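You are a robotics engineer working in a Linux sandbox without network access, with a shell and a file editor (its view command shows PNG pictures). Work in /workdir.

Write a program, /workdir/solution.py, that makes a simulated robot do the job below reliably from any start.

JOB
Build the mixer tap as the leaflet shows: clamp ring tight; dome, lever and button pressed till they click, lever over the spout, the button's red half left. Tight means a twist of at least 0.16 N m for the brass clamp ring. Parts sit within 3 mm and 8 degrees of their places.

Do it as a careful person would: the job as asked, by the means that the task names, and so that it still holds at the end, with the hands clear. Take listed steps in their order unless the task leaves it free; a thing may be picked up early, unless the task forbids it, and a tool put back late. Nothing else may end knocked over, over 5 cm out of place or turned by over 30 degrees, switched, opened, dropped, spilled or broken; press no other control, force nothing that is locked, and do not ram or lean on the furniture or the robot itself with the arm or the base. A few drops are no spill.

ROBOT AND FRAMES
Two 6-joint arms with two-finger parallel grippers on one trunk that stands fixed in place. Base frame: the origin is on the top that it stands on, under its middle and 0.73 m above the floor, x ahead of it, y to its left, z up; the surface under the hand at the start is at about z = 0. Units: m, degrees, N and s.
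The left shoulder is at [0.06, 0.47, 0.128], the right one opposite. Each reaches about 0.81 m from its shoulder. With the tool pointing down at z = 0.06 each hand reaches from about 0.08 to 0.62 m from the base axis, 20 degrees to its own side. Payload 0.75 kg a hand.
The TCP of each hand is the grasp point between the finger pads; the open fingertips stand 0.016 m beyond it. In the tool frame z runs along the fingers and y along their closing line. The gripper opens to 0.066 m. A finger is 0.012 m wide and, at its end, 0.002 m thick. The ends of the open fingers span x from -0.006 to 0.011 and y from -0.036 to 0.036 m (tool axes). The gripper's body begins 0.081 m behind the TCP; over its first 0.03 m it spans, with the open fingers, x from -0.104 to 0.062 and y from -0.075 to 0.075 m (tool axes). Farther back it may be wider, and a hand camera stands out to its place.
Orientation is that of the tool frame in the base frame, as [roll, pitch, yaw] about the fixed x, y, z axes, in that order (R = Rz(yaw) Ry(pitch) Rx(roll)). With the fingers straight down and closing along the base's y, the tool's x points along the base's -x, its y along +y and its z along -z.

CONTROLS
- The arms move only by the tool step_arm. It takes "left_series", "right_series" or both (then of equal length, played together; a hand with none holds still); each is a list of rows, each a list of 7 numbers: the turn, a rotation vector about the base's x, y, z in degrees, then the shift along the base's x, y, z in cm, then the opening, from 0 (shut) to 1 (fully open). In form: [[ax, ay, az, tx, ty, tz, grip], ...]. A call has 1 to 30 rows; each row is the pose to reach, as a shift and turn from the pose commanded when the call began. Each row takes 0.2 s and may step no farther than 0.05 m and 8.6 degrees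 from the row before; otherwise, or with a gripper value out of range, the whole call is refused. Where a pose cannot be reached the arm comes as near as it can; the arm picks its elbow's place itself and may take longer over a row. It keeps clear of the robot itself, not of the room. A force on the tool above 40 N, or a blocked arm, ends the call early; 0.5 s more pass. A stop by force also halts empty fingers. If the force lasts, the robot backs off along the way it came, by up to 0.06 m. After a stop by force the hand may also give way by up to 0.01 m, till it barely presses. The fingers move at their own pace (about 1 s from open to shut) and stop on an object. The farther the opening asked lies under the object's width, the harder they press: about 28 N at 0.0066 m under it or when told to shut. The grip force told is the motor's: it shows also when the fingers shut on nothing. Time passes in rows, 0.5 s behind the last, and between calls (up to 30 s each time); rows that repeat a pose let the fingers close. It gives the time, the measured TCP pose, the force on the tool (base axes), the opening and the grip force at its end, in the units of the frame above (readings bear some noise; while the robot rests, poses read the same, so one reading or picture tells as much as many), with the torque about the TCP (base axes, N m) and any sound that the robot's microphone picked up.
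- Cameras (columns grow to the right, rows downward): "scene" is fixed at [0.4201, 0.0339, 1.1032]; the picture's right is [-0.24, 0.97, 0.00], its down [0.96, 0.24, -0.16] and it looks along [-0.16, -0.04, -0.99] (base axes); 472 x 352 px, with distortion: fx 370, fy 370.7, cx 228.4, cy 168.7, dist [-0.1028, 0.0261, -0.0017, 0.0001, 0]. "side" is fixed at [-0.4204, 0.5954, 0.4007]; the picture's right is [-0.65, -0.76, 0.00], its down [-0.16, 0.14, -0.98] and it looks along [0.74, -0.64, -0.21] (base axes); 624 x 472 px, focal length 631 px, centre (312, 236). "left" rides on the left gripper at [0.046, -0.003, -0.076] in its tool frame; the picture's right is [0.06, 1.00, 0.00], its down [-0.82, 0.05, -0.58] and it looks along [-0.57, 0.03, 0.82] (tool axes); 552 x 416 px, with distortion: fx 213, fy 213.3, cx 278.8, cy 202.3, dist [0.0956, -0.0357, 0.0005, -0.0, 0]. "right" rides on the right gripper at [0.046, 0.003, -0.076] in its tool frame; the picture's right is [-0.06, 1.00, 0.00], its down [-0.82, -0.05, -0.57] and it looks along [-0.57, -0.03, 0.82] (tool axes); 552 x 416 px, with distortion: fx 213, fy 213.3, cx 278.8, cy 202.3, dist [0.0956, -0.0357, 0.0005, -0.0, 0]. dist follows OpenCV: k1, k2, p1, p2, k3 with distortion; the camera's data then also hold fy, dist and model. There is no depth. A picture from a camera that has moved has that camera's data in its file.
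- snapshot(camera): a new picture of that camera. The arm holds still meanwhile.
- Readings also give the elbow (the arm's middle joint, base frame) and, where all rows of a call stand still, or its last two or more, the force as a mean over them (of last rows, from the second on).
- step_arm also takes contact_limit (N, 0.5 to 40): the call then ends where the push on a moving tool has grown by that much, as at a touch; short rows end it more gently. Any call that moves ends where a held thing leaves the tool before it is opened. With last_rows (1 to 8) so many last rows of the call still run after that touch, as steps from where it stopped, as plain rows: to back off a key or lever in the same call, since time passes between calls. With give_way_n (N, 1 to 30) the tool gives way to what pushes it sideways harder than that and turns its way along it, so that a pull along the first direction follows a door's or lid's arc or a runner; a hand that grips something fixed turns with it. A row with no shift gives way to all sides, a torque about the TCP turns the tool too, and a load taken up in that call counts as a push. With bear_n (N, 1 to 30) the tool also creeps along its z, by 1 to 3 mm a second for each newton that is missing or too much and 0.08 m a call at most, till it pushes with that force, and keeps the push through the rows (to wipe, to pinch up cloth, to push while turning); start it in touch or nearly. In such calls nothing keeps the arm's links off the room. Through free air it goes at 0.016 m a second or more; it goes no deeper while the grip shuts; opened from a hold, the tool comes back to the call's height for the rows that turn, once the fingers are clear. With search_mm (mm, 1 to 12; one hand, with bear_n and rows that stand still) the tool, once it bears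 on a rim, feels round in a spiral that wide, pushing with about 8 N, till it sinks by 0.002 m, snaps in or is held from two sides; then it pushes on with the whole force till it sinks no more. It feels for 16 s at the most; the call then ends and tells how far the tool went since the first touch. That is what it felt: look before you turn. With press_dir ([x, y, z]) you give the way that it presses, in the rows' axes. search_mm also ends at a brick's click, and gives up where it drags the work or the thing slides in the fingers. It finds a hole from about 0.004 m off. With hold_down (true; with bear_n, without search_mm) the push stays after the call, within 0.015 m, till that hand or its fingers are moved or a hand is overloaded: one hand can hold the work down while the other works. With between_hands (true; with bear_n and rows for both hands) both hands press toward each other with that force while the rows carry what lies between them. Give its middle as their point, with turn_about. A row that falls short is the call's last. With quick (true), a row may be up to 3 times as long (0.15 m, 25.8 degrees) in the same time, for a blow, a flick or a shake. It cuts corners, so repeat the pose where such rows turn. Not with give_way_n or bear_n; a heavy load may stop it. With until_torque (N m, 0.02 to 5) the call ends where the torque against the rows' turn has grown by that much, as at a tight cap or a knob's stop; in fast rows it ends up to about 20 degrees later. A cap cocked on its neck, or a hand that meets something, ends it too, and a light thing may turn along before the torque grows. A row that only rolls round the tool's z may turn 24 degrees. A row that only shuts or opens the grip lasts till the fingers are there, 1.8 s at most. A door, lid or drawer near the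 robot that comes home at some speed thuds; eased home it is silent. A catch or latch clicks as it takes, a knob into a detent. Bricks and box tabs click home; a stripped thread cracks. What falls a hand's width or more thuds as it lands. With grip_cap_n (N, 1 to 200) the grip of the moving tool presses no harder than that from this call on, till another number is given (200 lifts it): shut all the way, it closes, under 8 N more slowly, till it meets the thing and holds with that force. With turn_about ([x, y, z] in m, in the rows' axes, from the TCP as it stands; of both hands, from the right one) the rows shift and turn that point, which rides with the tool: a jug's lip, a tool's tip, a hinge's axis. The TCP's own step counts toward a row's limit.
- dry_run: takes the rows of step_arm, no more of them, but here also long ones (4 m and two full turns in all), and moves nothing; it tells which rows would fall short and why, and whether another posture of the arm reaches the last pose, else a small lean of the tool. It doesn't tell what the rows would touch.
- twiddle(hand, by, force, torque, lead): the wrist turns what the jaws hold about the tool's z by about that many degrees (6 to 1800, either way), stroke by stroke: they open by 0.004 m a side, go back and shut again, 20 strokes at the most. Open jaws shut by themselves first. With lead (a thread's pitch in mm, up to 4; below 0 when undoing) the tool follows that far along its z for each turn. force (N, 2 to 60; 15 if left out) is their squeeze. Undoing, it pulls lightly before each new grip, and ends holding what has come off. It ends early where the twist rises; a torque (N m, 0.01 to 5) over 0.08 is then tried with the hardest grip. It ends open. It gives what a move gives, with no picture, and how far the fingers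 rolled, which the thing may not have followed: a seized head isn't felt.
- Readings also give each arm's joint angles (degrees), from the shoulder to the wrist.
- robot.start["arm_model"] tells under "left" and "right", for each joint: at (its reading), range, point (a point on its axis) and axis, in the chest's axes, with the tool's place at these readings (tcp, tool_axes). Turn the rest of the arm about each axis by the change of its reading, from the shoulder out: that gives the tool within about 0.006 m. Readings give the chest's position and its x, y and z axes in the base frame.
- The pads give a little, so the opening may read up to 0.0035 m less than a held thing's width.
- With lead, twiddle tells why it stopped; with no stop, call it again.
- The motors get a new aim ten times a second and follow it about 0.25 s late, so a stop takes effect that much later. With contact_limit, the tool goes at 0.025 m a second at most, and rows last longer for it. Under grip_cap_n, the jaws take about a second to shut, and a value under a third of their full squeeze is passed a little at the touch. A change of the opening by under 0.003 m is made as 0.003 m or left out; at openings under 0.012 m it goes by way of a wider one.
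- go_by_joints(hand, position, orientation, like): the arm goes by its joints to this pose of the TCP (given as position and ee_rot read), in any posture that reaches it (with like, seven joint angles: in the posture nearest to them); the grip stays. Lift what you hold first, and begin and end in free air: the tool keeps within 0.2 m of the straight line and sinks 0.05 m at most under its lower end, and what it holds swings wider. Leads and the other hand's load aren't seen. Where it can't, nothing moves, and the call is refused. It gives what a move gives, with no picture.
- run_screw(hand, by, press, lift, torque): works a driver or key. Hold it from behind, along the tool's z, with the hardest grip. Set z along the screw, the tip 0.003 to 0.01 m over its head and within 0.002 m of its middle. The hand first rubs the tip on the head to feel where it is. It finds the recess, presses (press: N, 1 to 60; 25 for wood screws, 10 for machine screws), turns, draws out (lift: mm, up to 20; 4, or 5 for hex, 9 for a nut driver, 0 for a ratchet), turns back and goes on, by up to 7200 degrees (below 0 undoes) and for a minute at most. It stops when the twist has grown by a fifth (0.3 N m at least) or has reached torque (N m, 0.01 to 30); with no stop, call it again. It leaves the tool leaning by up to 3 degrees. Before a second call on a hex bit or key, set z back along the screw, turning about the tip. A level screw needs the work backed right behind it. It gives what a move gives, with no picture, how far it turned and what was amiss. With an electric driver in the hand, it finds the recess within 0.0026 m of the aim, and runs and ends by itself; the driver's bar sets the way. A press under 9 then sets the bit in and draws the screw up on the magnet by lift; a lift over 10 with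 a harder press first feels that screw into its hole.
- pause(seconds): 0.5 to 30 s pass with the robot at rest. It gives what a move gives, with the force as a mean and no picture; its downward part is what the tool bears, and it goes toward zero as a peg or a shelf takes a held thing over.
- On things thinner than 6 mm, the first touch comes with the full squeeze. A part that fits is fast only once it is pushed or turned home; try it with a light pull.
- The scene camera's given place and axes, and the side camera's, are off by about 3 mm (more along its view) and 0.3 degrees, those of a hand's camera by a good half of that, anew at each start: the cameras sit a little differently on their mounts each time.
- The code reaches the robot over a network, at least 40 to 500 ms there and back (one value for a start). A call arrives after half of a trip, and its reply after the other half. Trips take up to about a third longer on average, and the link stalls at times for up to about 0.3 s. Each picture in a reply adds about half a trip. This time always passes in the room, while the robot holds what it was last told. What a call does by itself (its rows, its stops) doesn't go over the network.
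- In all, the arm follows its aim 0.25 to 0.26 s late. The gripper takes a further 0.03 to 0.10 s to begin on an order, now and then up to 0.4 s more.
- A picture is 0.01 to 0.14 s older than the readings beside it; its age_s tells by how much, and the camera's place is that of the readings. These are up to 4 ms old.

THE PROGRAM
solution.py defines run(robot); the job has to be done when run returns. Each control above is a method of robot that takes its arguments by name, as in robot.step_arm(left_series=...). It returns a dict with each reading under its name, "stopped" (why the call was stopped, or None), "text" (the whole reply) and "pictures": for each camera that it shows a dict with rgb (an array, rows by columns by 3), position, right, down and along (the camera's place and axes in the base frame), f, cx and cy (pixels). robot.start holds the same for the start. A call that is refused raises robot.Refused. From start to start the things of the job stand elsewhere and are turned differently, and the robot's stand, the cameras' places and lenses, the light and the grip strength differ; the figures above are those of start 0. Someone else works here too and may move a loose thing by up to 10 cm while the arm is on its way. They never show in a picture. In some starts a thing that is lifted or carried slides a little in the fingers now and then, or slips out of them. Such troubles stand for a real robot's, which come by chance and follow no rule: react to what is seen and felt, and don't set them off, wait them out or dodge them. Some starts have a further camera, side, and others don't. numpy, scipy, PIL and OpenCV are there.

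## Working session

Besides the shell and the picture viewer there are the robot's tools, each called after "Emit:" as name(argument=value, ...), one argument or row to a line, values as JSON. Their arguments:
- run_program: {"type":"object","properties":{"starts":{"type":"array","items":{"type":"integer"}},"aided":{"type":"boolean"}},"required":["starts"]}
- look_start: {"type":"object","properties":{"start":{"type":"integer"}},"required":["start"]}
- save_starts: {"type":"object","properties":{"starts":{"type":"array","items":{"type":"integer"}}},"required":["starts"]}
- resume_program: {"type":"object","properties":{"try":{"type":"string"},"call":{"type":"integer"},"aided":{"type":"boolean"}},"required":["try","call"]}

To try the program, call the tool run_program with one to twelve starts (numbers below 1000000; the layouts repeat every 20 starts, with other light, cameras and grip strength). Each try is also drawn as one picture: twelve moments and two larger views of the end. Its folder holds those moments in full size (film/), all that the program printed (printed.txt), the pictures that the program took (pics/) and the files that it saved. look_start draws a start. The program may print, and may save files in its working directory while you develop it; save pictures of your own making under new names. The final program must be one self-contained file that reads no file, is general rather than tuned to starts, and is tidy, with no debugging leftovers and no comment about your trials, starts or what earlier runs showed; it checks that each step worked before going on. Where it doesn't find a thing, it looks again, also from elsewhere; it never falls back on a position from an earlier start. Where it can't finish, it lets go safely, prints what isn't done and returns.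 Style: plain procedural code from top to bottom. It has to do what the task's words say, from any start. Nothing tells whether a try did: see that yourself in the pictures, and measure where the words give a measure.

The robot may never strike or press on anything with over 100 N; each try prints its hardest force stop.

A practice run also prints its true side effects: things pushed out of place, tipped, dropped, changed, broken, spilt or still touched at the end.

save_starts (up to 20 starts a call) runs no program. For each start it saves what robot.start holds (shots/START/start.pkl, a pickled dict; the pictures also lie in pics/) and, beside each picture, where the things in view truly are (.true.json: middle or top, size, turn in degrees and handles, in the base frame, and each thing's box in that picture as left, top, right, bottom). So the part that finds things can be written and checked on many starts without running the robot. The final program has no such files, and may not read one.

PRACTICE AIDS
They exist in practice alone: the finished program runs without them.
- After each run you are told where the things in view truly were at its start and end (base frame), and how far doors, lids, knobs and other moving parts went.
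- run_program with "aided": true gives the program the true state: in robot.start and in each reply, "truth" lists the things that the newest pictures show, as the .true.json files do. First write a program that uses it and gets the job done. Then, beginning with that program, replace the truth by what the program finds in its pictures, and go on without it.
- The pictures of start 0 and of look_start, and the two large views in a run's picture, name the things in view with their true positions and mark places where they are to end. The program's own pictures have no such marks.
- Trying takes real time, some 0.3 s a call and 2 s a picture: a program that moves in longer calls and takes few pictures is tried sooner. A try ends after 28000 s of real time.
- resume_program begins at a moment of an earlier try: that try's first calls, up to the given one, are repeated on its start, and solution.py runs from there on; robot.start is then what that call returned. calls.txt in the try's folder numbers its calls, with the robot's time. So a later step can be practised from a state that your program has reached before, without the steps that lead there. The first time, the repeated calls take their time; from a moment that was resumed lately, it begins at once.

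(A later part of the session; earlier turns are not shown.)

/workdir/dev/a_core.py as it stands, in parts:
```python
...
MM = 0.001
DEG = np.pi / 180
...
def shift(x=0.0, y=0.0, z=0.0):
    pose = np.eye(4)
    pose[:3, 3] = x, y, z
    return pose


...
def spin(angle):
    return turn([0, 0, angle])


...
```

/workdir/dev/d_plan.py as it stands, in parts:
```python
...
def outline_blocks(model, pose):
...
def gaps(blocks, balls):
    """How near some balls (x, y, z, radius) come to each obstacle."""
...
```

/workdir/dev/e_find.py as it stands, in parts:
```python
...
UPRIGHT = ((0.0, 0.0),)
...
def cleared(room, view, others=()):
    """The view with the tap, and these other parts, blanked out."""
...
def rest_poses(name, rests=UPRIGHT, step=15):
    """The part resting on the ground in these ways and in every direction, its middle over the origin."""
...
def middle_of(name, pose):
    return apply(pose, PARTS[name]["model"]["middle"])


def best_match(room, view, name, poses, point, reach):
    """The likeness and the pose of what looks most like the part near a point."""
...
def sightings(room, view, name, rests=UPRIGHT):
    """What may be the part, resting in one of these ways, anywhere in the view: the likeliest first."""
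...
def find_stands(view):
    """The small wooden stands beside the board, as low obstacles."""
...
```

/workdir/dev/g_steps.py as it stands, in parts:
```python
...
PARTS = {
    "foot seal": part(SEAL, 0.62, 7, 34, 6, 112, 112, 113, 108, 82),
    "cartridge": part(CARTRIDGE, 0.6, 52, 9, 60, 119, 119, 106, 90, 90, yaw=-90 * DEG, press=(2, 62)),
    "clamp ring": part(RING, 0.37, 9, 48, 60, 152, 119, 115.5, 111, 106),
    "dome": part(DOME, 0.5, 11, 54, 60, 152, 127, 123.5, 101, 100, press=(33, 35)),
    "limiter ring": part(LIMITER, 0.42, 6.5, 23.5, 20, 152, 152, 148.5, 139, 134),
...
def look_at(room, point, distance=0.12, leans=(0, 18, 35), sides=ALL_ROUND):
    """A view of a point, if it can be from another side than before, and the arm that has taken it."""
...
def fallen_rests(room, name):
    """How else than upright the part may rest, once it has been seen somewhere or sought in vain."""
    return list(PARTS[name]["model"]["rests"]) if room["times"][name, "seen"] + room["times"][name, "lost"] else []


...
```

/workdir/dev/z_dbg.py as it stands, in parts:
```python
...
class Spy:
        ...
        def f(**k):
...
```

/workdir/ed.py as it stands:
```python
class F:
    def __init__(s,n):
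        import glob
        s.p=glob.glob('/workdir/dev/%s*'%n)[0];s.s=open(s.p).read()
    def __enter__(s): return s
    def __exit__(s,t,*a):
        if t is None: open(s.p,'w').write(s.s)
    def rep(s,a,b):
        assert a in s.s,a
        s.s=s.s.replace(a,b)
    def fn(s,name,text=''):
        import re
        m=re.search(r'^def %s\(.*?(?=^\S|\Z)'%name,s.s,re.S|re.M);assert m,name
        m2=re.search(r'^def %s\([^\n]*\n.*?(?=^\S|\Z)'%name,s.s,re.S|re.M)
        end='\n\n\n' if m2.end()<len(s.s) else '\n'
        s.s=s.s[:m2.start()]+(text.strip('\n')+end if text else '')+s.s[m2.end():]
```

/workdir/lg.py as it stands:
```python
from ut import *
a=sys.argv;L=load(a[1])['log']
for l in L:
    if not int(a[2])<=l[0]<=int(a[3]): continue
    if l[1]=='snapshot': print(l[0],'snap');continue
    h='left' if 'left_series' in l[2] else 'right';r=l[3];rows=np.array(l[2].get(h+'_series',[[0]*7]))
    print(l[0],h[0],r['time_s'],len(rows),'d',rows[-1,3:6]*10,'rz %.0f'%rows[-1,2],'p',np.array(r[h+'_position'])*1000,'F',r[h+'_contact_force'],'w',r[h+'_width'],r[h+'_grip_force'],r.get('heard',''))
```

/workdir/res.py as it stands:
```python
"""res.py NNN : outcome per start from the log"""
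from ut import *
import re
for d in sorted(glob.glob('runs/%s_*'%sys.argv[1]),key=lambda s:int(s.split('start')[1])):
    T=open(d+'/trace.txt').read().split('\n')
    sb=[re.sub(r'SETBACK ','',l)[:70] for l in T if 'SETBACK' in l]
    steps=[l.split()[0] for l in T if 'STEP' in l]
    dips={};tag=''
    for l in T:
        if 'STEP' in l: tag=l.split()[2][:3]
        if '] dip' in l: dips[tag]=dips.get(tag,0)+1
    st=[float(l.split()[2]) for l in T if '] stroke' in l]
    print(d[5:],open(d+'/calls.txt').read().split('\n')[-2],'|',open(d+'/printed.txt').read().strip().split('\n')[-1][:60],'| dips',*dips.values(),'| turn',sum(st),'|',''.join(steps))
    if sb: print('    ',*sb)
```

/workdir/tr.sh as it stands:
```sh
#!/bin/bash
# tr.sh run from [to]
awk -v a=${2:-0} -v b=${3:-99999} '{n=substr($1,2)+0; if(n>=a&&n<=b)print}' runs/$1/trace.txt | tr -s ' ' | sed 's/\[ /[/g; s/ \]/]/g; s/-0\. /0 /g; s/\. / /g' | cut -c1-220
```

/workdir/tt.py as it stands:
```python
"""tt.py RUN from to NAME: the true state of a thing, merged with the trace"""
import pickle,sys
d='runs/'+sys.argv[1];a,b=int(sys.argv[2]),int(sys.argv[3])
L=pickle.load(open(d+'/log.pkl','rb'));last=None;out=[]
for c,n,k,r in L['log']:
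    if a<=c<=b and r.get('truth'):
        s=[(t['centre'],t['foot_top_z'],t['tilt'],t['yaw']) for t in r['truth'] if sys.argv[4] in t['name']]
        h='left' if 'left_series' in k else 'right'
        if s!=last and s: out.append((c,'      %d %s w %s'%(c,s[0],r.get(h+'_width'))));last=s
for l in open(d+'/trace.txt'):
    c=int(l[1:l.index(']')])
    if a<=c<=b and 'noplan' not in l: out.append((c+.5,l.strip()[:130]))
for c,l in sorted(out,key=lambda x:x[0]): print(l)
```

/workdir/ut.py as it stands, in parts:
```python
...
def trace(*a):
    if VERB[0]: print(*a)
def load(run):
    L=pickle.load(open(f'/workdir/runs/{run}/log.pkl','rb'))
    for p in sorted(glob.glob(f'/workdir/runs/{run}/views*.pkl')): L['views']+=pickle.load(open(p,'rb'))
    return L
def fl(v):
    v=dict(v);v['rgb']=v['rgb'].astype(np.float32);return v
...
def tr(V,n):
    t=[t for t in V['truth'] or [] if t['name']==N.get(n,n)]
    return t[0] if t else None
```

Emit:
run_program(
  starts=[269,275,276,277,278,279,280,281,282,283,284,285],
  aided=true,
)

```text
start 269: the program ran to its end; ended at 782 s after 605 calls; force stops 1, the hardest at 41 N; side effects: none; picture: runs/046_start269/film.png
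truly, at the start (base frame, m): rubber foot seal middle [0.38, 0.049, 0.004], turned 6.0 degrees; tap cartridge middle [0.296, 0.155, 0.031], turned -58.0 degrees; red limiter ring middle [0.092, 0.015, 0.005], turned -124.0 degrees; pop-up waste rod middle [0.315, -0.2, 0.049], turned -90.0 degrees; brass clamp ring middle [0.217, 0.18, 0.01], turned -146.0 degrees; chrome dome middle [0.071, -0.24, 0.018], turned -163.0 degrees; tap lever middle [0.415, -0.225, 0.015], turned 54.0 degrees; hot and cold button middle [0.361, -0.041, 0.007], turned 104.0 degrees; mixer tap leaflet middle [0.539, 0.075, 0.133], turned -86.0 degrees
truly, at the end (base frame, m): rubber foot seal middle [0.235, -0.001, 0.086], turned -20.0 degrees; tap cartridge middle [0.237, 0.001, 0.121], turned -89.0 degrees; red limiter ring middle [0.235, 0.001, 0.138], turned 71.0 degrees; pop-up waste rod middle [0.285, 0.0, 0.063], turned -132.0 degrees; brass clamp ring middle [0.235, 0.0, 0.116], turned -69.0 degrees; chrome dome middle [0.235, 0.0, 0.118], turned 62.0 degrees; tap lever middle [0.204, 0.0, 0.15], turned -89.0 degrees; hot and cold button middle [0.235, 0.001, 0.166], turned -89.0 degrees; mixer tap leaflet middle [0.539, 0.075, 0.133], turned -86.0 degrees
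cartridge: stopped in row 3 (left hand): the force on the tool passed its limit at 41 N (the readings are from after the stop); the commanded pose is now the measured one
The tap is built.

start 275: the program ran to its end; ended at 719 s after 469 calls; force stops 0; side effects: none; picture: runs/046_start275/film.png
truly, at the start (base frame, m): rubber foot seal middle [0.128, 0.239, 0.004], turned 116.0 degrees; tap cartridge middle [0.048, 0.079, 0.031], turned -130.0 degrees; red limiter ring middle [0.137, 0.146, 0.005], turned 43.0 degrees; pop-up waste rod middle [0.365, -0.1, 0.049], turned -90.0 degrees; brass clamp ring middle [0.33, 0.295, 0.01], turned -44.0 degrees; chrome dome middle [0.187, -0.116, 0.018], turned -126.0 degrees; tap lever middle [0.295, -0.28, 0.015], turned -11.0 degrees; hot and cold button middle [0.332, -0.048, 0.007], turned 146.0 degrees; mixer tap leaflet middle [0.588, 0.137, 0.133], turned -91.0 degrees
truly, at the end (base frame, m): rubber foot seal middle [0.285, 0.1, 0.086], turned 161.0 degrees; tap cartridge middle [0.286, 0.1, 0.121], turned -89.0 degrees; red limiter ring middle [0.285, 0.101, 0.138], turned -150.0 degrees; pop-up waste rod middle [0.335, 0.1, 0.063], turned 166.0 degrees; brass clamp ring middle [0.285, 0.1, 0.116], turned -29.0 degrees; chrome dome middle [0.285, 0.1, 0.118], turned 50.0 degrees; tap lever middle [0.254, 0.1, 0.15], turned -90.0 degrees; hot and cold button middle [0.284, 0.1, 0.166], turned -91.0 degrees; mixer tap leaflet middle [0.588, 0.137, 0.133], turned -91.0 degrees
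The tap is built.

start 276: the program ran to its end; ended at 839 s after 554 calls; force stops 0; side effects: none; picture: runs/046_start276/film.png
truly, at the start (base frame, m): rubber foot seal middle [0.307, 0.216, 0.004], turned -44.0 degrees; tap cartridge middle [0.192, 0.236, 0.031], turned -116.0 degrees; red limiter ring middle [0.201, 0.361, 0.005], turned 41.0 degrees; pop-up waste rod middle [0.415, -0.2, 0.049], turned -90.0 degrees; brass clamp ring middle [0.378, 0.146, 0.01], turned -117.0 degrees; chrome dome middle [0.226, -0.21, 0.018], turned 90.0 degrees; tap lever middle [0.422, -0.34, 0.015], turned 81.0 degrees; hot and cold button middle [0.162, -0.07, 0.007], turned -133.0 degrees; mixer tap leaflet middle [0.588, 0.119, 0.133], turned -79.0 degrees
truly, at the end (base frame, m): rubber foot seal middle [0.335, 0.0, 0.086], turned 165.0 degrees; tap cartridge middle [0.337, 0.0, 0.121], turned -91.0 degrees; red limiter ring middle [0.336, 0.0, 0.138], turned 176.0 degrees; pop-up waste rod middle [0.385, 0.0, 0.063], turned -61.0 degrees; brass clamp ring middle [0.335, 0.0, 0.116], turned 108.0 degrees; chrome dome middle [0.335, 0.0, 0.118], turned -10.0 degrees; tap lever middle [0.304, 0.001, 0.15], turned -91.0 degrees; hot and cold button middle [0.335, 0.001, 0.166], turned -91.0 degrees; mixer tap leaflet middle [0.588, 0.119, 0.133], turned -79.0 degrees
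dome: it has moved
The tap is built.

start 277: the program ran to its end; ended at 935 s after 642 calls; force stops 0; side effects: none; picture: runs/046_start277/film.png
truly, at the start (base frame, m): rubber foot seal middle [0.314, 0.337, 0.004], turned 150.0 degrees; tap cartridge middle [0.434, 0.266, 0.031], turned 114.0 degrees; red limiter ring middle [0.175, 0.103, 0.005], turned 27.0 degrees; pop-up waste rod middle [0.415, -0.2, 0.049], turned -90.0 degrees; brass clamp ring middle [0.475, 0.047, 0.01], turned 155.0 degrees; chrome dome middle [0.219, -0.243, 0.018], turned -15.0 degrees; tap lever middle [0.433, -0.32, 0.015], turned 135.0 degrees; hot and cold button middle [0.45, -0.142, 0.007], turned 60.0 degrees; mixer tap leaflet middle [0.642, 0.005, 0.133], turned -89.0 degrees
truly, at the end (base frame, m): rubber foot seal middle [0.335, 0.0, 0.086], turned -94.0 degrees; tap cartridge middle [0.336, 0.001, 0.121], turned -88.0 degrees; red limiter ring middle [0.334, 0.001, 0.138], turned -118.0 degrees; pop-up waste rod middle [0.385, 0.0, 0.063], turned -82.0 degrees; brass clamp ring middle [0.335, 0.0, 0.116], turned 118.0 degrees; chrome dome middle [0.335, 0.0, 0.118], turned -180.0 degrees; tap lever middle [0.304, -0.002, 0.15], turned -85.0 degrees; hot and cold button middle [0.335, 0.001, 0.166], turned -90.0 degrees
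The tap is built.

start 278: the program ran to its end; ended at 831 s after 555 calls; force stops 0; side effects: none; picture: runs/046_start278/film.png
truly, at the start (base frame, m): rubber foot seal middle [0.141, 0.238, 0.004], turned 142.0 degrees; tap cartridge middle [0.032, 0.248, 0.031], turned -85.0 degrees; red limiter ring middle [0.34, 0.213, 0.005], turned -137.0 degrees; pop-up waste rod middle [0.365, -0.15, 0.049], turned -90.0 degrees; brass clamp ring middle [0.233, 0.241, 0.01], turned 145.0 degrees; chrome dome middle [0.189, -0.089, 0.018], turned -100.0 degrees; tap lever middle [0.255, -0.227, 0.015], turned 106.0 degrees; hot and cold button middle [0.383, -0.09, 0.007], turned 73.0 degrees; mixer tap leaflet middle [0.556, 0.114, 0.133], turned -105.0 degrees
truly, at the end (base frame, m): rubber foot seal middle [0.285, 0.05, 0.086], turned 122.0 degrees; tap cartridge middle [0.286, 0.05, 0.121], turned -93.0 degrees; red limiter ring middle [0.285, 0.049, 0.138], turned 178.0 degrees; pop-up waste rod middle [0.335, 0.05, 0.063], turned 37.0 degrees; brass clamp ring middle [0.285, 0.05, 0.116], turned -168.0 degrees; chrome dome middle [0.285, 0.05, 0.118], turned -70.0 degrees; tap lever middle [0.253, 0.05, 0.15], turned -91.0 degrees; hot and cold button middle [0.284, 0.05, 0.166], turned -89.0 degrees; mixer tap leaflet middle [0.556, 0.114, 0.133], turned -105.0 degrees
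foot seal: it has moved
The tap is built.

start 279: the program ran to its end; ended at 733 s after 521 calls; force stops 0; side effects: none; picture: runs/046_start279/film.png
truly, at the start (base frame, m): rubber foot seal middle [0.404, 0.018, 0.004], turned 44.0 degrees; tap cartridge middle [0.169, 0.328, 0.031], turned -3.0 degrees; red limiter ring middle [0.426, 0.152, 0.005], turned -123.0 degrees; pop-up waste rod middle [0.365, -0.15, 0.049], turned -90.0 degrees; brass clamp ring middle [0.038, 0.284, 0.01], turned -166.0 degrees; chrome dome middle [0.118, -0.087, 0.018], turned 81.0 degrees; tap lever middle [0.356, -0.264, 0.015], turned -137.0 degrees; hot and cold button middle [0.238, -0.177, 0.007], turned -162.0 degrees; mixer tap leaflet middle [0.591, 0.084, 0.133], turned -91.0 degrees
truly, at the end (base frame, m): rubber foot seal middle [0.285, 0.05, 0.086], turned 15.0 degrees; red limiter ring middle [0.285, 0.05, 0.138], turned -77.0 degrees; pop-up waste rod middle [0.335, 0.05, 0.063], turned 41.0 degrees; brass clamp ring middle [0.285, 0.05, 0.116], turned -67.0 degrees; chrome dome middle [0.285, 0.05, 0.118], turned 126.0 degrees; tap lever middle [0.254, 0.05, 0.15], turned -90.0 degrees; hot and cold button middle [0.285, 0.05, 0.166], turned -89.0 degrees
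The tap is built.

start 280: the program ran to its end; ended at 844 s after 552 calls; force stops 0; side effects: none; picture: runs/046_start280/film.png
truly, at the start (base frame, m): rubber foot seal middle [0.458, -0.016, 0.004], turned 137.0 degrees; tap cartridge middle [0.458, 0.241, 0.031], turned -145.0 degrees; red limiter ring middle [0.373, 0.17, 0.005], turned -56.0 degrees; pop-up waste rod middle [0.415, -0.2, 0.049], turned -90.0 degrees; brass clamp ring middle [0.213, 0.379, 0.01], turned -87.0 degrees; chrome dome middle [0.246, -0.185, 0.018], turned -20.0 degrees; tap lever middle [0.348, -0.364, 0.015], turned -176.0 degrees; hot and cold button middle [0.415, -0.29, 0.007], turned 70.0 degrees; mixer tap leaflet middle [0.612, 0.02, 0.133], turned -87.0 degrees
truly, at the end (base frame, m): rubber foot seal middle [0.335, 0.0, 0.086], turned 137.0 degrees; tap cartridge middle [0.336, 0.0, 0.121], turned -92.0 degrees; red limiter ring middle [0.334, -0.001, 0.138], turned 81.0 degrees; pop-up waste rod middle [0.385, 0.0, 0.063], turned -86.0 degrees; brass clamp ring middle [0.335, 0.0, 0.116], turned 110.0 degrees; chrome dome middle [0.335, 0.0, 0.118], turned 174.0 degrees; tap lever middle [0.304, 0.0, 0.15], turned -90.0 degrees; hot and cold button middle [0.335, 0.0, 0.166], turned -90.0 degrees
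clamp ring: it has moved
The tap is built.

start 281: the program ran to its end; ended at 864 s after 557 calls; force stops 0; side effects: none; picture: runs/046_start281/film.png
truly, at the start (base frame, m): rubber foot seal middle [0.534, 0.051, 0.004], turned 113.0 degrees; tap cartridge middle [0.348, 0.382, 0.031], turned 97.0 degrees; red limiter ring middle [0.075, 0.178, 0.005], turned 116.0 degrees; pop-up waste rod middle [0.465, -0.15, 0.049], turned -90.0 degrees; brass clamp ring middle [0.298, 0.276, 0.01], turned -21.0 degrees; chrome dome middle [0.318, -0.115, 0.018], turned 9.0 degrees; tap lever middle [0.466, -0.287, 0.015], turned 71.0 degrees; hot and cold button middle [0.473, -0.094, 0.007], turned -167.0 degrees; mixer tap leaflet middle [0.68, 0.062, 0.133], turned -92.0 degrees
truly, at the end (base frame, m): rubber foot seal middle [0.385, 0.05, 0.086], turned 131.0 degrees; tap cartridge middle [0.386, 0.051, 0.121], turned -94.0 degrees; red limiter ring middle [0.385, 0.051, 0.138], turned -47.0 degrees; pop-up waste rod middle [0.435, 0.05, 0.063], turned 47.0 degrees; brass clamp ring middle [0.385, 0.05, 0.116], turned 178.0 degrees; chrome dome middle [0.385, 0.05, 0.118], turned -95.0 degrees; tap lever middle [0.354, 0.05, 0.15], turned -89.0 degrees; hot and cold button middle [0.384, 0.051, 0.166], turned -89.0 degrees
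The tap is built.

start 282: the program ran to its end; ended at 729 s after 475 calls; force stops 0; side effects: none; picture: runs/046_start282/film.png
truly, at the start (base frame, m): rubber foot seal middle [0.091, 0.124, 0.004], turned 138.0 degrees; tap cartridge middle [0.286, 0.096, 0.031], turned -111.0 degrees; red limiter ring middle [0.223, 0.219, 0.005], turned 48.0 degrees; pop-up waste rod middle [0.265, -0.2, 0.049], turned -90.0 degrees; brass clamp ring middle [0.273, 0.329, 0.01], turned -174.0 degrees; chrome dome middle [0.084, -0.167, 0.018], turned 89.0 degrees; tap lever middle [0.228, -0.351, 0.015], turned -117.0 degrees; hot and cold button middle [0.252, -0.274, 0.007], turned 72.0 degrees; mixer tap leaflet middle [0.463, 0.075, 0.133], turned -99.0 degrees
truly, at the end (base frame, m): rubber foot seal middle [0.185, 0.0, 0.086], turned 154.0 degrees; tap cartridge middle [0.187, 0.0, 0.121], turned -89.0 degrees; red limiter ring middle [0.186, 0.001, 0.138], turned 18.0 degrees; pop-up waste rod middle [0.235, 0.0, 0.063], turned -127.0 degrees; brass clamp ring middle [0.185, 0.0, 0.116], turned 66.0 degrees; chrome dome middle [0.185, 0.0, 0.118], turned 150.0 degrees; tap lever middle [0.154, 0.0, 0.15], turned -89.0 degrees; hot and cold button middle [0.185, 0.0, 0.166], turned -87.0 degrees; mixer tap leaflet middle [0.463, 0.075, 0.133], turned -99.0 degrees
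The tap is built.

start 283: the program ran to its end; ended at 977 s after 535 calls; force stops 0; side effects: none; picture: runs/046_start283/film.png
truly, at the start (base frame, m): rubber foot seal middle [0.048, 0.216, 0.004], turned -167.0 degrees; tap cartridge middle [0.269, 0.312, 0.031], turned 130.0 degrees; red limiter ring middle [0.154, 0.335, 0.005], turned -111.0 degrees; pop-up waste rod middle [0.265, -0.15, 0.049], turned -90.0 degrees; brass clamp ring middle [0.249, 0.219, 0.01], turned -85.0 degrees; chrome dome middle [0.036, -0.102, 0.018], turned 96.0 degrees; tap lever middle [0.266, -0.228, 0.015], turned 109.0 degrees; hot and cold button middle [0.309, -0.075, 0.007], turned 85.0 degrees; mixer tap leaflet middle [0.451, 0.125, 0.133], turned -88.0 degrees
truly, at the end (base frame, m): rubber foot seal middle [0.185, 0.05, 0.086], turned -152.0 degrees; tap cartridge middle [0.186, 0.05, 0.121], turned -91.0 degrees; red limiter ring middle [0.185, 0.05, 0.138], turned -35.0 degrees; pop-up waste rod middle [0.235, 0.05, 0.063], turned 140.0 degrees; brass clamp ring middle [0.185, 0.05, 0.116], turned -54.0 degrees; chrome dome middle [0.185, 0.05, 0.118], turned 9.0 degrees; tap lever middle [0.153, 0.05, 0.15], turned -91.0 degrees; hot and cold button middle [0.184, 0.05, 0.166], turned -90.0 degrees; mixer tap leaflet middle [0.451, 0.125, 0.133], turned -88.0 degrees
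cartridge: it is nowhere to be seen
The tap is built.

start 284: the program ran to its end; ended at 746 s after 485 calls; force stops 0; side effects: none; picture: runs/046_start284/film.png
truly, at the start (base frame, m): rubber foot seal middle [0.321, 0.203, 0.004], turned 9.0 degrees; tap cartridge middle [0.292, 0.371, 0.031], turned -89.0 degrees; red limiter ring middle [0.425, 0.051, 0.005], turned 95.0 degrees; pop-up waste rod middle [0.365, -0.15, 0.049], turned -90.0 degrees; brass clamp ring middle [0.134, 0.268, 0.01], turned -27.0 degrees; chrome dome middle [0.215, -0.197, 0.018], turned -148.0 degrees; tap lever middle [0.289, -0.376, 0.015], turned -89.0 degrees; hot and cold button middle [0.424, -0.189, 0.007], turned -166.0 degrees; mixer tap leaflet middle [0.562, 0.056, 0.133], turned -87.0 degrees
truly, at the end (base frame, m): rubber foot seal middle [0.285, 0.05, 0.086], turned 2.0 degrees; red limiter ring middle [0.284, 0.05, 0.138], turned 3.0 degrees; pop-up waste rod middle [0.335, 0.05, 0.063], turned 40.0 degrees; brass clamp ring middle [0.285, 0.05, 0.116], turned 47.0 degrees; chrome dome middle [0.285, 0.05, 0.118], turned 73.0 degrees; tap lever middle [0.254, 0.051, 0.15], turned -90.0 degrees; hot and cold button middle [0.285, 0.051, 0.166], turned -91.0 degrees
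The tap is built.

start 285: the program ran to its end; ended at 935 s after 652 calls; force stops 1, the hardest at 43 N; side effects: none; picture: runs/046_start285/film.png
truly, at the start (base frame, m): rubber foot seal middle [0.444, 0.379, 0.004], turned 38.0 degrees; tap cartridge middle [0.414, 0.165, 0.031], turned -46.0 degrees; red limiter ring middle [0.206, 0.268, 0.005], turned 67.0 degrees; pop-up waste rod middle [0.415, -0.2, 0.049], turned -90.0 degrees; brass clamp ring middle [0.131, 0.124, 0.01], turned 131.0 degrees; chrome dome middle [0.179, -0.218, 0.018], turned -98.0 degrees; tap lever middle [0.454, -0.401, 0.015], turned -35.0 degrees; hot and cold button middle [0.288, -0.145, 0.007], turned -40.0 degrees; mixer tap leaflet middle [0.593, 0.094, 0.133], turned -85.0 degrees
truly, at the end (base frame, m): rubber foot seal middle [0.335, 0.0, 0.086], turned -96.0 degrees; tap cartridge middle [0.336, 0.0, 0.121], turned -93.0 degrees; red limiter ring middle [0.334, 0.0, 0.138], turned -152.0 degrees; pop-up waste rod middle [0.385, 0.0, 0.063], turned -78.0 degrees; brass clamp ring middle [0.335, 0.0, 0.116], turned -70.0 degrees; chrome dome middle [0.335, 0.0, 0.118], turned 98.0 degrees; tap lever middle [0.303, 0.0, 0.15], turned -89.0 degrees; hot and cold button middle [0.334, 0.0, 0.166], turned -92.0 degrees
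cartridge: stopped in row 3 (left hand): the force on the tool passed its limit at 43 N (the readings are from after the stop); the commanded pose is now the measured one
The tap is built.
```

```bash
cd /workdir; python3 res.py 046 | cut -c1-200; grep "\] turns" runs/046_*/trace.txt | sed 's/runs.046_start//; s/.trace.txt//; s/ERR.*//' | tr '\n' ' '; echo; n=$(grep "STEP cartridge" runs/046_start283/trace.txt | tr -d '[]' | cut -d' ' -f1); ./tr.sh 046_start283 $n $((n+75)) | grep -v "plan" | cut -c1-130; grep survey runs/046_start283/trace.txt | cut -c1-120
```

```text
046_start269 605 782.1 s step_arm | The tap is built. | dips 1 1 1 1 1 1 4 1 | turn 1077.0 | [33][68][183][264][326][391][446][552]
     [120] cartridge stopped in row 3 (left hand): the force on the tool pa
046_start275 469 718.6 s step_arm | The tap is built. | dips 1 1 1 1 1 1 1 1 | turn 1088.0 | [34][63][113][184][241][273][350][416]
046_start276 554 838.9 s step_arm | The tap is built. | dips 1 1 1 2 1 1 2 1 | turn 1089.0 | [33][79][131][220][306][349][408][491]
     [225] dome it has moved
046_start277 642 935.3 s step_arm | The tap is built. | dips 1 1 4 1 1 1 1 1 | turn 1086.0 | [33][72][119][243][301][344][403][589]
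046_start278 555 831.2 s step_arm | The tap is built. | dips 1 1 1 1 1 1 3 1 | turn 1094.0 | [34][74][122][200][271][319][382][507]
     [41] foot seal it has moved
046_start279 521 733.2 s step_arm | The tap is built. | dips 1 1 1 2 1 1 1 3 | turn 1076.0 | [34][68][111][188][269][312][369][437]
046_start280 552 844.1 s step_arm | The tap is built. | dips 1 2 1 1 1 1 4 1 | turn 1095.0 | [33][65][147][236][297][334][381][505]
     [154] clamp ring it has moved
046_start281 557 864.3 s step_arm | The tap is built. | dips 1 2 1 2 2 1 1 1 | turn 1079.0 | [33][73][140][230][316][370][437][503]
046_start282 475 729.3 s step_arm | The tap is built. | dips 1 1 1 1 1 1 1 1 | turn 1090.0 | [33][71][134][214][272][318][379][433]
046_start283 535 976.8 s step_arm | The tap is built. | dips 1 1 1 1 1 1 1 1 | turn 1077.0 | [34][79][200][275][341][382][441][493]
     [112] cartridge it is nowhere to be seen
046_start284 485 745.5 s step_arm | The tap is built. | dips 1 1 1 1 1 1 1 1 | turn 1080.0 | [34][69][129][201][262][294][354][436]
046_start285 652 935.0 s step_arm | The tap is built. | dips 1 2 3 1 2 1 1 1 | turn 1087.0 | [33][72][226][359][419][471][539][595]
     [165] cartridge stopped in row 3 (left hand): the force on the tool pa
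269:[541] turns [-3.   1.8]  269:[552] turns [1.  2.4]  269:[602] turns [-0.   2.5]  275:[416] turns [-1.   1.1]  275:[466] turns [-1.   1.1]  276:[491] turns [ 3.  -0.9]  276:[539] turns [ 4.  -0.8]  276:[551] turns [-1.  -2.3]  277:[459] turns [ 4.  -2.9]  277:[473] turns [ 4.  -3.1]  277:[486] turns [-0.   3.4]  277:[589] turns [0.  5.5]  277:[639] turns [0. 3.]  278:[507] turns [ 2.  -0.7]  278:[552] turns [ 1.  -1.3]  279:[437] turns [1.  0.7]  279:[518] turns [1.  0.7]  280:[505] turns [-0.  -1.6]  280:[549] turns [-0.  -1.4]  281:[503] turns [1.  0.9]  281:[554] turns [1.  1.5]  282:[433] turns [3.  0.2]  282:[472] turns [3.  0.2]  283:[493] turns [-0.  -0.1]  283:[532] turns [-1.  -2.5]  284:[436] turns [-1.  -0.5]  284:[482] turns [-1.  -0.5]  285:[595] turns [-2.  -0.4]  285:[649] turns [-2.  -0.3]  
[79] on tap 0.869 0.705 [0.3 0.6 31 -0.2 -0.2 -0.] ERR [-0.7 0.6 3.] yaw 0 | true [1 0 110.] tilt 2
[79] STEP cartridge
[81] lead 0.289 [352 36.8 0.]
[81] lead 0.287 [357 38.7 0.]
[81] lead 0.283 [347.1 101.8 0.]
[83] lead 0.274 [352.4 -52.2 0.]
[83] lead 0.1726 [26.7 -101 0.]
[83] lead 0.1649 [41.6 -96.3 0.]
[85] lead 0.1305 [40.4 -111 0.]
[88] lead 0.362 [341.8 291.8 0.]
[88] lead 0.356 [341.3 293.8 0.]
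[88] lead 0.1841 [351.2 151.8 0.]
[93] lead 0.311 [345.2 196.8 0.]
[93] lead 0.249 [351.9 39.7 0.]
[93] lead 0.227 [351.6 94.3 0.]
[95] lead 0.1938 [54.3 -110.9 0.]
[95] lead 0.1686 [53.9 -110.4 0.]
[97] lead 0.1219 [40.8 -115.4 0.]
[100] lead 0.342 [351.4 109.2 0.]
[100] lead 0.304 [352.4 -35.7 0.]
[100] lead 0.248 [353.6 111.2 0.]
[109] lead 0.278 [363.4 -69.8 0.]
[109] lead 0.239 [335.9 -28.2 0.]
[112] SETBACK cartridge it is nowhere to be seen
[115] on tap 0.0336 0.63 [-4.3 2.2 4.6 5 2.4 -2.8] ERR [-86.9 -263.9 94.5] yaw 137 | true [85.1 263 0.] tilt 0
[115] on tap 0.11 0.659 [-15.1 0.4 35.6 2.6 -3.1 4.7] ERR [-100.5 -264.5 125.5] yaw 145 | true [85.1 263 0.] tilt 0
[115] on tap 0.0336 0.63 [-4.3 2.2 4.6 5 2.4 -2.8] ERR [-86.9 -263.9 94.5] yaw 137 | true [85.1 263 0.] tilt 0
[117] on tap 0.0276 0.44 [1.2 1 -1.9 -0.4 -0.4 3.1] ERR [-82.9 -262.2 88.1] yaw 143 | true [85.1 263 0.] tilt 0
[117] on tap 0.508 0.384 [-24.8 13.6 27.1 -2.4 17.7 2.1] ERR [-99.2 -248.3 115.6] yaw 142 | true [85.1 263 0.] tilt 0
[117] on tap 0.0276 0.44 [1.2 1 -1.9 -0.4 -0.4 3.1] ERR [-82.9 -262.2 88.1] yaw 143 | true [85.1 263 0.] tilt 0
[119] lead 0.285 [352 36.8 0.]
[119] lead 0.281 [355.5 38.7 0.]
[119] lead 0.278 [347.1 101.8 0.]
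[119] lead 0.274 [539.9 429.1 17.5]
[119] lead 0.272 [-87.4 639.7 17.5]
[119] lead 0.219 [414.8 382.5 17.5]
[121] lead 0.1224 [30.9 -92.8 0.]
[121] lead 0.192 [10.5 -116.3 17.5]
[121] lead 0.1341 [61.2 -127.1 17.5]
[121] lead 0.1217 [17.3 -84.5 17.5]
[125] lead 0.288 [32.4 -91.3 0.]
[125] lead 0.207 [42.3 -109.4 0.]
[125] lead 0.1923 [32.6 -111.5 0.]
[125] lead 0.403 [32.4 -129.8 17.5]
[125] lead 0.267 [37.8 -139.8 17.5]
[125] lead 0.259 [50.3 -79.5 17.5]
[129] lead 0.5 [349.5 110.5 0.]
[129] lead 0.421 [353.6 114.2 0.]
[129] lead 0.279 [351.2 130.8 0.]
[129] lead 0.1778 [363.1 179.3 17.5]
[133] lead 0.359 [-16.4 48.4 0.]
[133] lead 0.338 [-29.7 22.1 17.5]
[133] lead 0.1655 [-21.3 14.7 17.5]
[136] lead 0.462 [30.8 -108.1 0.]
[136] lead 0.446 [352.4 64.8 0.]
[136] lead 0.417 [23.4 -110.8 0.]
[136] lead 0.534 [24.9 -135.8 17.5]
[139] inspect cartridge 
[139] lead 0.518 [1.9 -107.4 17.5]
[143] inspect cartridge 
[143] lead 0.48 [23.4 -131.4 17.5]
[151] lead 0.785 [264.2 313.7 0.]
[153] inspect cartridge 0: 1.73 ERR [-0.5 -0.1 0.] yaw -131 | true [85.1 263 0.] tilt 0
[31] survey clamp ring 0.372 ERR [ -6.2 -11.6   0. ] yaw 0 | true [ 64. 169.   0.] tilt 0
[31] survey limiter ring 0.62 ERR [-5.  -6.5  0. ] yaw 0 | true [-31. 285.   0.] tilt 0
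[31] survey dome 0.656 ERR [228.3 413.5   0. ] yaw 0 | true [-149. -152.    0.] tilt 0
[31] survey lever 0.706 ERR [-6.2 -5.4 -0. ] yaw -4 | true [  51.7 -288.1    0. ] tilt 0
[31] survey cartridge 0.282 ERR [  86.9 -277.2    0. ] yaw -130 | true [ 85.1 263.    0. ] tilt 0
[31] survey foot seal 0.739 ERR [-5.8 -8.4  0. ] yaw 0 | true [-137.  166.    0.] tilt 0
[31] survey button 0.295 ERR [-4.5 -7.   0. ] yaw 5 | true [ 124. -125.    0.] tilt 0
```

```bash
cd /workdir && cat > t40.py <<'EOF'
"""confusion of upright parts in the first close look"""
from ut import *
import collections,re
R=collections.defaultdict(list);names=list(PARTS)[:-1]
for d in sorted(glob.glob('runs/04[136]_*')):
    L=load(d[5:]);T=open(d+'/trace.txt').read().split('\n')
    views={V['call']:V for V in L['views']}
    for n in names:
        l=[l for l in T if '] inspect '+n+' 0:' in l and 'tilt 0' in l]
        if not l: continue
        V=views[int(l[0][1:l[0].index(']')])];room=L['rooms'][n][1];v=cleared(room,fl(V['view']))
        t=[float(x)*MM for x in l[0].split('true [')[1].split(']')[0].split()]
        p=middle_of(n,room['tap']@shift(*t)@spin(tr(V,n)['yaw']*DEG))
        own,op=best_match(room,v,n,rest_poses(n),p,.02);R[n,n].append((own,d[-3:]))
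        for o in names:
            if o!=n:
                s,q=best_match(room,v,o,rest_poses(o,step=30),p,.02);R[n,o].append((s,s-own,d[-3:]))
for n in names:
    print('%-13s own min %.2f med %.2f sure %.2f |'%(n,min(R[n,n])[0],np.median([x[0] for x in R[n,n]]),PARTS[n]['sure']),*['%s %.2f/%+.2f'%(o[:4],max(R[n,o])[0],max(x[1] for x in R[n,o])) for o in names if o!=n])
EOF
timeout 570 python3 t40.py; grep "survey" runs/04[136]_*/trace.txt runs/03[589]_*/trace.txt | python3 -c "
import sys,re
sure={'foot seal':.62,'cartridge':.6,'clamp ring':.37,'dome':.5,'limiter ring':.42,'lever':.52,'button':.3}
n=0
for l in sys.stdin:
    m=re.search(r'runs/(\S+)/trace.*survey (\D+) ([\d.]+) ERR \[(.*?)\]',l)
    if not m: continue
    e=[float(x) for x in m[4].split()];n+=1
    if float(m[3])>sure[m[2]] and max(map(abs,e))>25: print(m[1],m[2],m[3],e)
print(n)"
```

```text
foot seal     own min 0.86 med 0.97 sure 0.62 | cart 0.00/-0.87 clam 0.19/-0.71 dome 0.29/-0.61 limi -0.15/-1.06 leve 0.06/-0.85 butt -0.06/-0.99
cartridge     own min 0.85 med 0.91 sure 0.60 | foot -0.13/-0.99 clam 0.00/-0.85 dome 0.31/-0.58 limi -0.15/-1.07 leve 0.53/-0.36 butt -0.04/-0.95
clamp ring    own min 0.69 med 0.84 sure 0.37 | foot 0.02/-0.67 cart -0.19/-0.92 dome 0.17/-0.55 limi -0.31/-1.04 leve -0.04/-0.83 butt -0.33/-1.05
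dome          own min 0.63 med 0.75 sure 0.50 | foot 0.06/-0.58 cart 0.20/-0.63 clam 0.33/-0.47 limi -0.26/-0.97 leve 0.27/-0.41 butt -0.19/-0.88
limiter ring  own min 0.80 med 0.93 sure 0.42 | foot 0.16/-0.65 cart 0.02/-0.78 clam 0.10/-0.70 dome 0.09/-0.71 leve 0.31/-0.53 butt 0.22/-0.62
lever         own min 0.60 med 0.80 sure 0.52 | foot -0.07/-0.67 cart 0.68/-0.06 clam -0.06/-0.67 dome 0.41/-0.26 limi -0.21/-0.87 butt -0.18/-0.82
button        own min 0.49 med 0.66 sure 0.30 | foot 0.19/-0.31 cart 0.03/-0.51 clam 0.06/-0.45 dome 0.07/-0.44 limi 0.30/-0.32 leve 0.11/-0.43
041_start252 dome 0.511 [156.2, -194.7, 0.0]
041_start252 lever 0.597 [16.3, -60.8, -0.0]
043_start266 lever 0.619 [67.4, 598.9, 0.0]
046_start283 dome 0.656 [228.3, 413.5, 0.0]
035_start166 lever 0.632 [65.0, 598.9, 0.0]
038_start237 lever 0.612 [253.5, 130.5, 0.0]
038_start242 dome 0.579 [165.0, -198.2, 0.0]
038_start242 lever 0.562 [34.8, 463.8, 0.0]
039_start246 dome 0.502 [269.3, -241.1, 0.0]
039_start246 lever 0.654 [65.6, 597.4, 0.0]
039_start246 cartridge 0.601 [-22.1, -642.7, 0.0]
504
```

```bash
cd /workdir && cat > /tmp/e4.py <<'EOF'
from ed import F
with F('g_') as f:
    f.rep('''def inspect(room, name, point):''', '''def note_neighbours(room, view, name, point):
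    """Notes the other parts that a close view shows round the point, and forgets any that this one was taken for."""
    own_score, own_pose = best_match(room, view, name, rest_poses(name), point, 0.045)
    for other in list(PARTS)[:-1]:
        if other != name and other not in room["done"]:
            score, pose = best_match(room, view, other, rest_poses(other), point, 0.09)
            if score > PARTS[other]["sure"] + 0.15:
                room["places"][other] = pose
            elif other in room["places"] and own_score > max(score, PARTS[name]["sure"]):
                outline = np.array(outline_blocks(PARTS[other]["model"], room["places"][other]))
                if gaps(outline, np.array([[*own_pose[:3, 3], 0.02]])).min() < 0:
                    del room["places"][other]


def inspect(room, name, point):''')
    f.rep('''    from another side decides how it rests. Notes what stands round it, too."""
    view = look_at(room, point)[0]
    for other in list(PARTS)[:-1]:
        if other != name and other not in room["done"]:
            score, pose = best_match(room, cleared(room, view), other, rest_poses(other), point, 0.09)
            if score > PARTS[other]["sure"] + 0.15:
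                room["places"][other] = pose
''', '''    from another side decides how it rests."""
    view = look_at(room, point)[0]
    note_neighbours(room, cleared(room, view), name, point)
''')
    f.rep('''        view = cleared(room, view, room["places"])
        if name == "waste rod":
            yield from (np.array([*stand[:2], 0.06]) for stand in find_stands(view))
        for rests in ([] if name == "waste rod" else UPRIGHT, fallen_rests(room, name)):
            for score, pose in sightings(room, view, name, rests)[:3]:
''', '''        if name == "waste rod":
            yield from (np.array([*stand[:2], 0.06]) for stand in find_stands(cleared(room, view)))
        for rests, others in (([] if name == "waste rod" else UPRIGHT, []), (fallen_rests(room, name), room["places"])):
            for score, pose in sightings(room, cleared(room, view, others), name, rests)[:4]:
''')
EOF
PYTHONPATH=. python3 /tmp/e4.py; python3 tt.py 046_start277 455 520 button | grep -v "\] plan" | cut -c1-150;  python3 lg.py 046_start277 459 500 | cut -c1-130
```

```text
      455 ([0.335, 0.001, 0.166], [0.159, 0.173], 0, -86.0) w 0.0046
[456] pressed 0.1619 3
[459] turns [ 4.  -2.9] ERR [ 0.5 -0.3 -0. ] yaw 0 | true [  0.   1. 159.] tilt 0 ERR [ 0.6 -0.2  0.5] yaw -2 | true [ -0.    0.5 
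      465 ([0.335, 0.001, 0.167], [0.159, 0.174], 0, -86.0) w 0.0166
      466 ([0.335, 0.0, 0.166], [0.159, 0.174], 0, -81.0) w 0.0166
      467 ([0.334, 0.0, 0.167], [0.16, 0.174], 1, -89.0) w 0.0166
      468 ([0.335, 0.001, 0.168], [0.161, 0.175], 1, -97.0) w 0.0166
[468]    >> step_arm  heard: pop
      469 ([0.335, 0.001, 0.168], [0.16, 0.175], 1, -88.0) w 0.0166
      470 ([0.335, 0.001, 0.168], [0.161, 0.175], 0, -86.0) w 0.0376
[473] turns [ 4.  -3.1] ERR [ 1.3  0.8 -2. ] yaw 0 | true [  0.   1. 161.] tilt 0 ERR [ 0.6 -0.4  0.5] yaw -1 | true [ -0.    0.9 
      478 ([0.336, 0.001, 0.168], [0.161, 0.175], 1, -85.0) w 0.017
      479 ([0.336, 0.0, 0.168], [0.161, 0.175], 1, -81.0) w 0.017
      480 ([0.335, 0.001, 0.168], [0.161, 0.175], 1, -89.0) w 0.0172
      481 ([0.335, 0.001, 0.168], [0.161, 0.175], 1, -99.0) w 0.017
      482 ([0.336, 0.001, 0.168], [0.161, 0.175], 1, -91.0) w 0.0168
      483 ([0.335, 0.0, 0.168], [0.161, 0.175], 0, -90.0) w 0.0378
[486] turns [-0.   3.4] ERR [ 1.   1.1 -2. ] yaw -0 | true [  0.   0. 161.] tilt 0 ERR [ 0.7 -0.6  0.5] yaw -2 | true [ -0.1   0.7
[488] on tap 0.785 0.579 [ 0.5 -0.7  0.7  0.   0.1 -1. ] ERR [ 0.5 -0.7 -1.3] yaw -1 | true [  0.   0. 161.] tilt 0
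      500 ([0.335, 0.001, 0.168], [0.16, 0.175], 2, -90.0) w 0.005
      501 ([0.335, 0.001, 0.168], [0.16, 0.175], 3, -90.0) w 0.005
      502 ([0.335, 0.001, 0.168], [0.159, 0.177], 11, -90.0) w 0.005
      503 ([0.335, 0.001, 0.168], [0.159, 0.178], 13, -90.0) w 0.005
      504 ([0.334, -0.001, 0.166], [0.159, 0.173], 0, -90.0) w 0.005
[504]    >> step_arm  heard: snap, pop
      505 ([0.334, -0.001, 0.167], [0.159, 0.174], 1, -91.0) w 0.005
      512 ([0.334, -0.001, 0.166], [0.159, 0.174], 0, -91.0) w 0.005
[513] pressed 0.1623 2
[516] on tap 0.779 0.66 [-0.1 -1.3  4.3  0.4 -0.2 -0. ] ERR [ 0.8 -0.4  3.8] yaw 1 | true [ -1.   -1.  159.5] tilt 0
459 snap
460 r 687.9 3 d [  2.5   0.6 -20.6] rz -0 p [337.3  -5.  185.7] F [2.8, 6.0, 1.0] w 0.0378 0.1 
461 r 689.2 3 d [ -0.8  -1.6 -17.3] rz -0 p [335.   -8.6 180. ] F [-1.1, -0.8, 0.4] w 0.0378 0.2 
462 r 690.1 1 d [3.3 3.2 1.3] rz 0 p [338.   -6.9 180.9] F [0.7, 1.1, 1.6] w 0.0378 0.2 
463 r 690.9 1 d [-1.8  1.  -0.1] rz 0 p [337.9  -6.  181. ] F [-0.4, -0.5, 0.6] w 0.0378 0.1 
464 r 691.8 1 d [-1.1 -0.9 -0.4] rz 0 p [336.8  -5.7 179.4] F [0.0, 1.2, 1.8] w 0.0378 0.0 
465 r 693.3 2 d [0. 0. 0.] rz 0 p [338.   -6.4 179.4] F [-1.4, -1.0, 4.6] w 0.0166 31.3 
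466 r 694.5 2 d [-0.9 -2.2  5.3] rz 5 p [337.3  -7.3 179.6] F [2.0, 3.3, 3.0] w 0.0166 31.3 
467 r 695.7 2 d [-0.   2.6 -5.7] rz -9 p [336.9  -8.  179.5] F [-2.1, -4.7, 0.2] w 0.0166 30.8 
468 r 696.8 2 d [ 0.6  0.1 -0.1] rz -9 p [337.4  -6.9 181. ] F [-1.9, -3.3, 0.1] w 0.0166 30.7 pop
469 r 697.9 2 d [ 0.2 -2.4  4.8] rz 9 p [337.6  -6.8 180.8] F [2.3, 5.1, 5.0] w 0.0166 30.8 
470 r 700.2 2 d [0. 0. 0.] rz 0 p [337.6  -6.7 180.8] F [1.1, 1.6, 0.9] w 0.0376 0.0 
471 r 701.5 3 d [-0.   1.6 25.9] rz 0 p [335.8  -7.  210.6] F [-2.6, -4.3, -1.9] w 0.0376 0.0 
472 r 702.6 1 d [-1.4 -1.8  5.5] rz 4 p [334.5  -5.9 208.4] F [2.5, 4.1, 1.7] w 0.0376 0.0 
473 snap
474 r 704.4 3 d [  3.2   1.2 -22.9] rz -1 p [336.8  -4.4 183.6] F [1.0, 4.8, 2.0] w 0.0376 0.1 
475 r 705.4 2 d [  0.8  -1.3 -15.3] rz -0 p [338.3  -6.3 182.1] F [-0.1, -0.5, -0.1] w 0.0376 0.0 
476 r 706.3 1 d [-1.5  1.  -1.3] rz 0 p [337.   -6.8 180. ] F [-0.8, 0.1, 1.0] w 0.0376 0.1 
477 r 707.2 1 d [2.8 1.9 0.9] rz 0 p [337.6  -5.9 179.6] F [-1.9, -2.4, -0.3] w 0.0376 0.1 
478 r 708.7 2 d [0. 0. 0.] rz 0 p [339.1  -5.7 177.7] F [-0.4, 0.7, -1.1] w 0.017 30.4 
479 r 709.8 2 d [-2.3 -1.   8.5] rz 5 p [339.5  -6.1 177.7] F [2.1, 2.1, 2.6] w 0.017 31.3 
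480 r 710.8 2 d [ 0.1  2.9 -6. ] rz -9 p [338.   -6.  177.7] F [-2.2, -4.1, -2.6] w 0.0172 30.8 
481 r 711.9 2 d [ 0.6 -0.   0.2] rz -10 p [338.5  -6.  177.9] F [-1.8, -6.0, -2.9] w 0.017 31.3 
482 r 713.0 2 d [ 0.8 -3.   5.7] rz 9 p [339.9  -5.8 177.7] F [1.5, 3.4, 3.3] w 0.0168 31.3 
483 r 714.3 2 d [0. 0. 0.] rz 0 p [339.9  -5.7 177.6] F [2.7, 4.1, 1.1] w 0.0378 0.1 
484 r 715.6 3 d [ 1.   1.5 23.9] rz 0 p [339.9  -5.6 209.7] F [-2.0, -4.1, -1.9] w 0.0378 0.1 
485 r 716.8 1 d [-4.5 -3.4  7.5] rz 5 p [336.   -5.5 206.1] F [2.8, 5.1, 2.3] w 0.0378 0.0 
486 snap
487 r 721.8 18 d [  0.2 -16.7   8.1] rz -129 p [336.2 -23.9 220.6] F [-0.2, -0.1, -0.2] w 0.0659 0.1 
488 snap
489 r 727.0 20 d [  4.3  26.3 -25. ] rz 145 p [341.8   0.5 202.9] F [-0.1, 0.2, 1.8] w 0.005 0.1 
490 r 728.1 2 d [0. 0. 0.] rz 0 p [341.8   0.5 202.9] F [0.2, 0.8, 1.4] w 0.005 0.1 
491 r 729.0 1 d [ 0.9 -0.   4.9] rz 0 p [340.3   0.7 203.3] F [-1.7, -3.7, -2.1] w 0.005 0.0 
492 snap
493 r 730.3 2 d [ 2.5 -1.7 -7.6] rz -0 p [341.9   0.1 199.7] F [-1.5, -2.4, -0.8] w 0.005 0.1 
494 r 731.2 1 d [-0.3 -0.5 -3.6] rz -0 p [342.5  -1.  194.2] F [-2.7, -3.5, -2.1] w 0.005 0.1 
495 r 732.1 1 d [-0.6  2.1  0.5] rz 0 p [342.1  -0.5 194.2] F [-1.2, -3.0, -1.0] w 0.005 0.1 
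496 r 733.0 1 d [-0.3  0.2  0. ] rz 0 p [342.1  -0.5 194.2] F [-2.5, -2.7, -1.0] w 0.005 0.1 
497 r 733.9 1 d [-0.2  0.2  0. ] rz 0 p [342.2  -0.2 194.3] F [-0.9, -3.0, -1.2] w 0.005 0.1 
498 r 735.1 3 d [ 0.3  0.5 -4.1] rz -0 p [342.4   1.7 193.4] F [-1.1, -1.5, -0.3] w 0.005 0.1 
499 r 736.2 2 d [ 0.1  0.2 -2. ] rz 0 p [341.9   1.8 191.1] F [-1.2, -1.8, 0.7] w 0.005 0.0 
500 r 737.3 2 d [ 0.2  0.3 -2.8] rz -0 p [342.2   2.2 190.9] F [-2.5, -4.6, 2.0] w 0.005 0.1 
```

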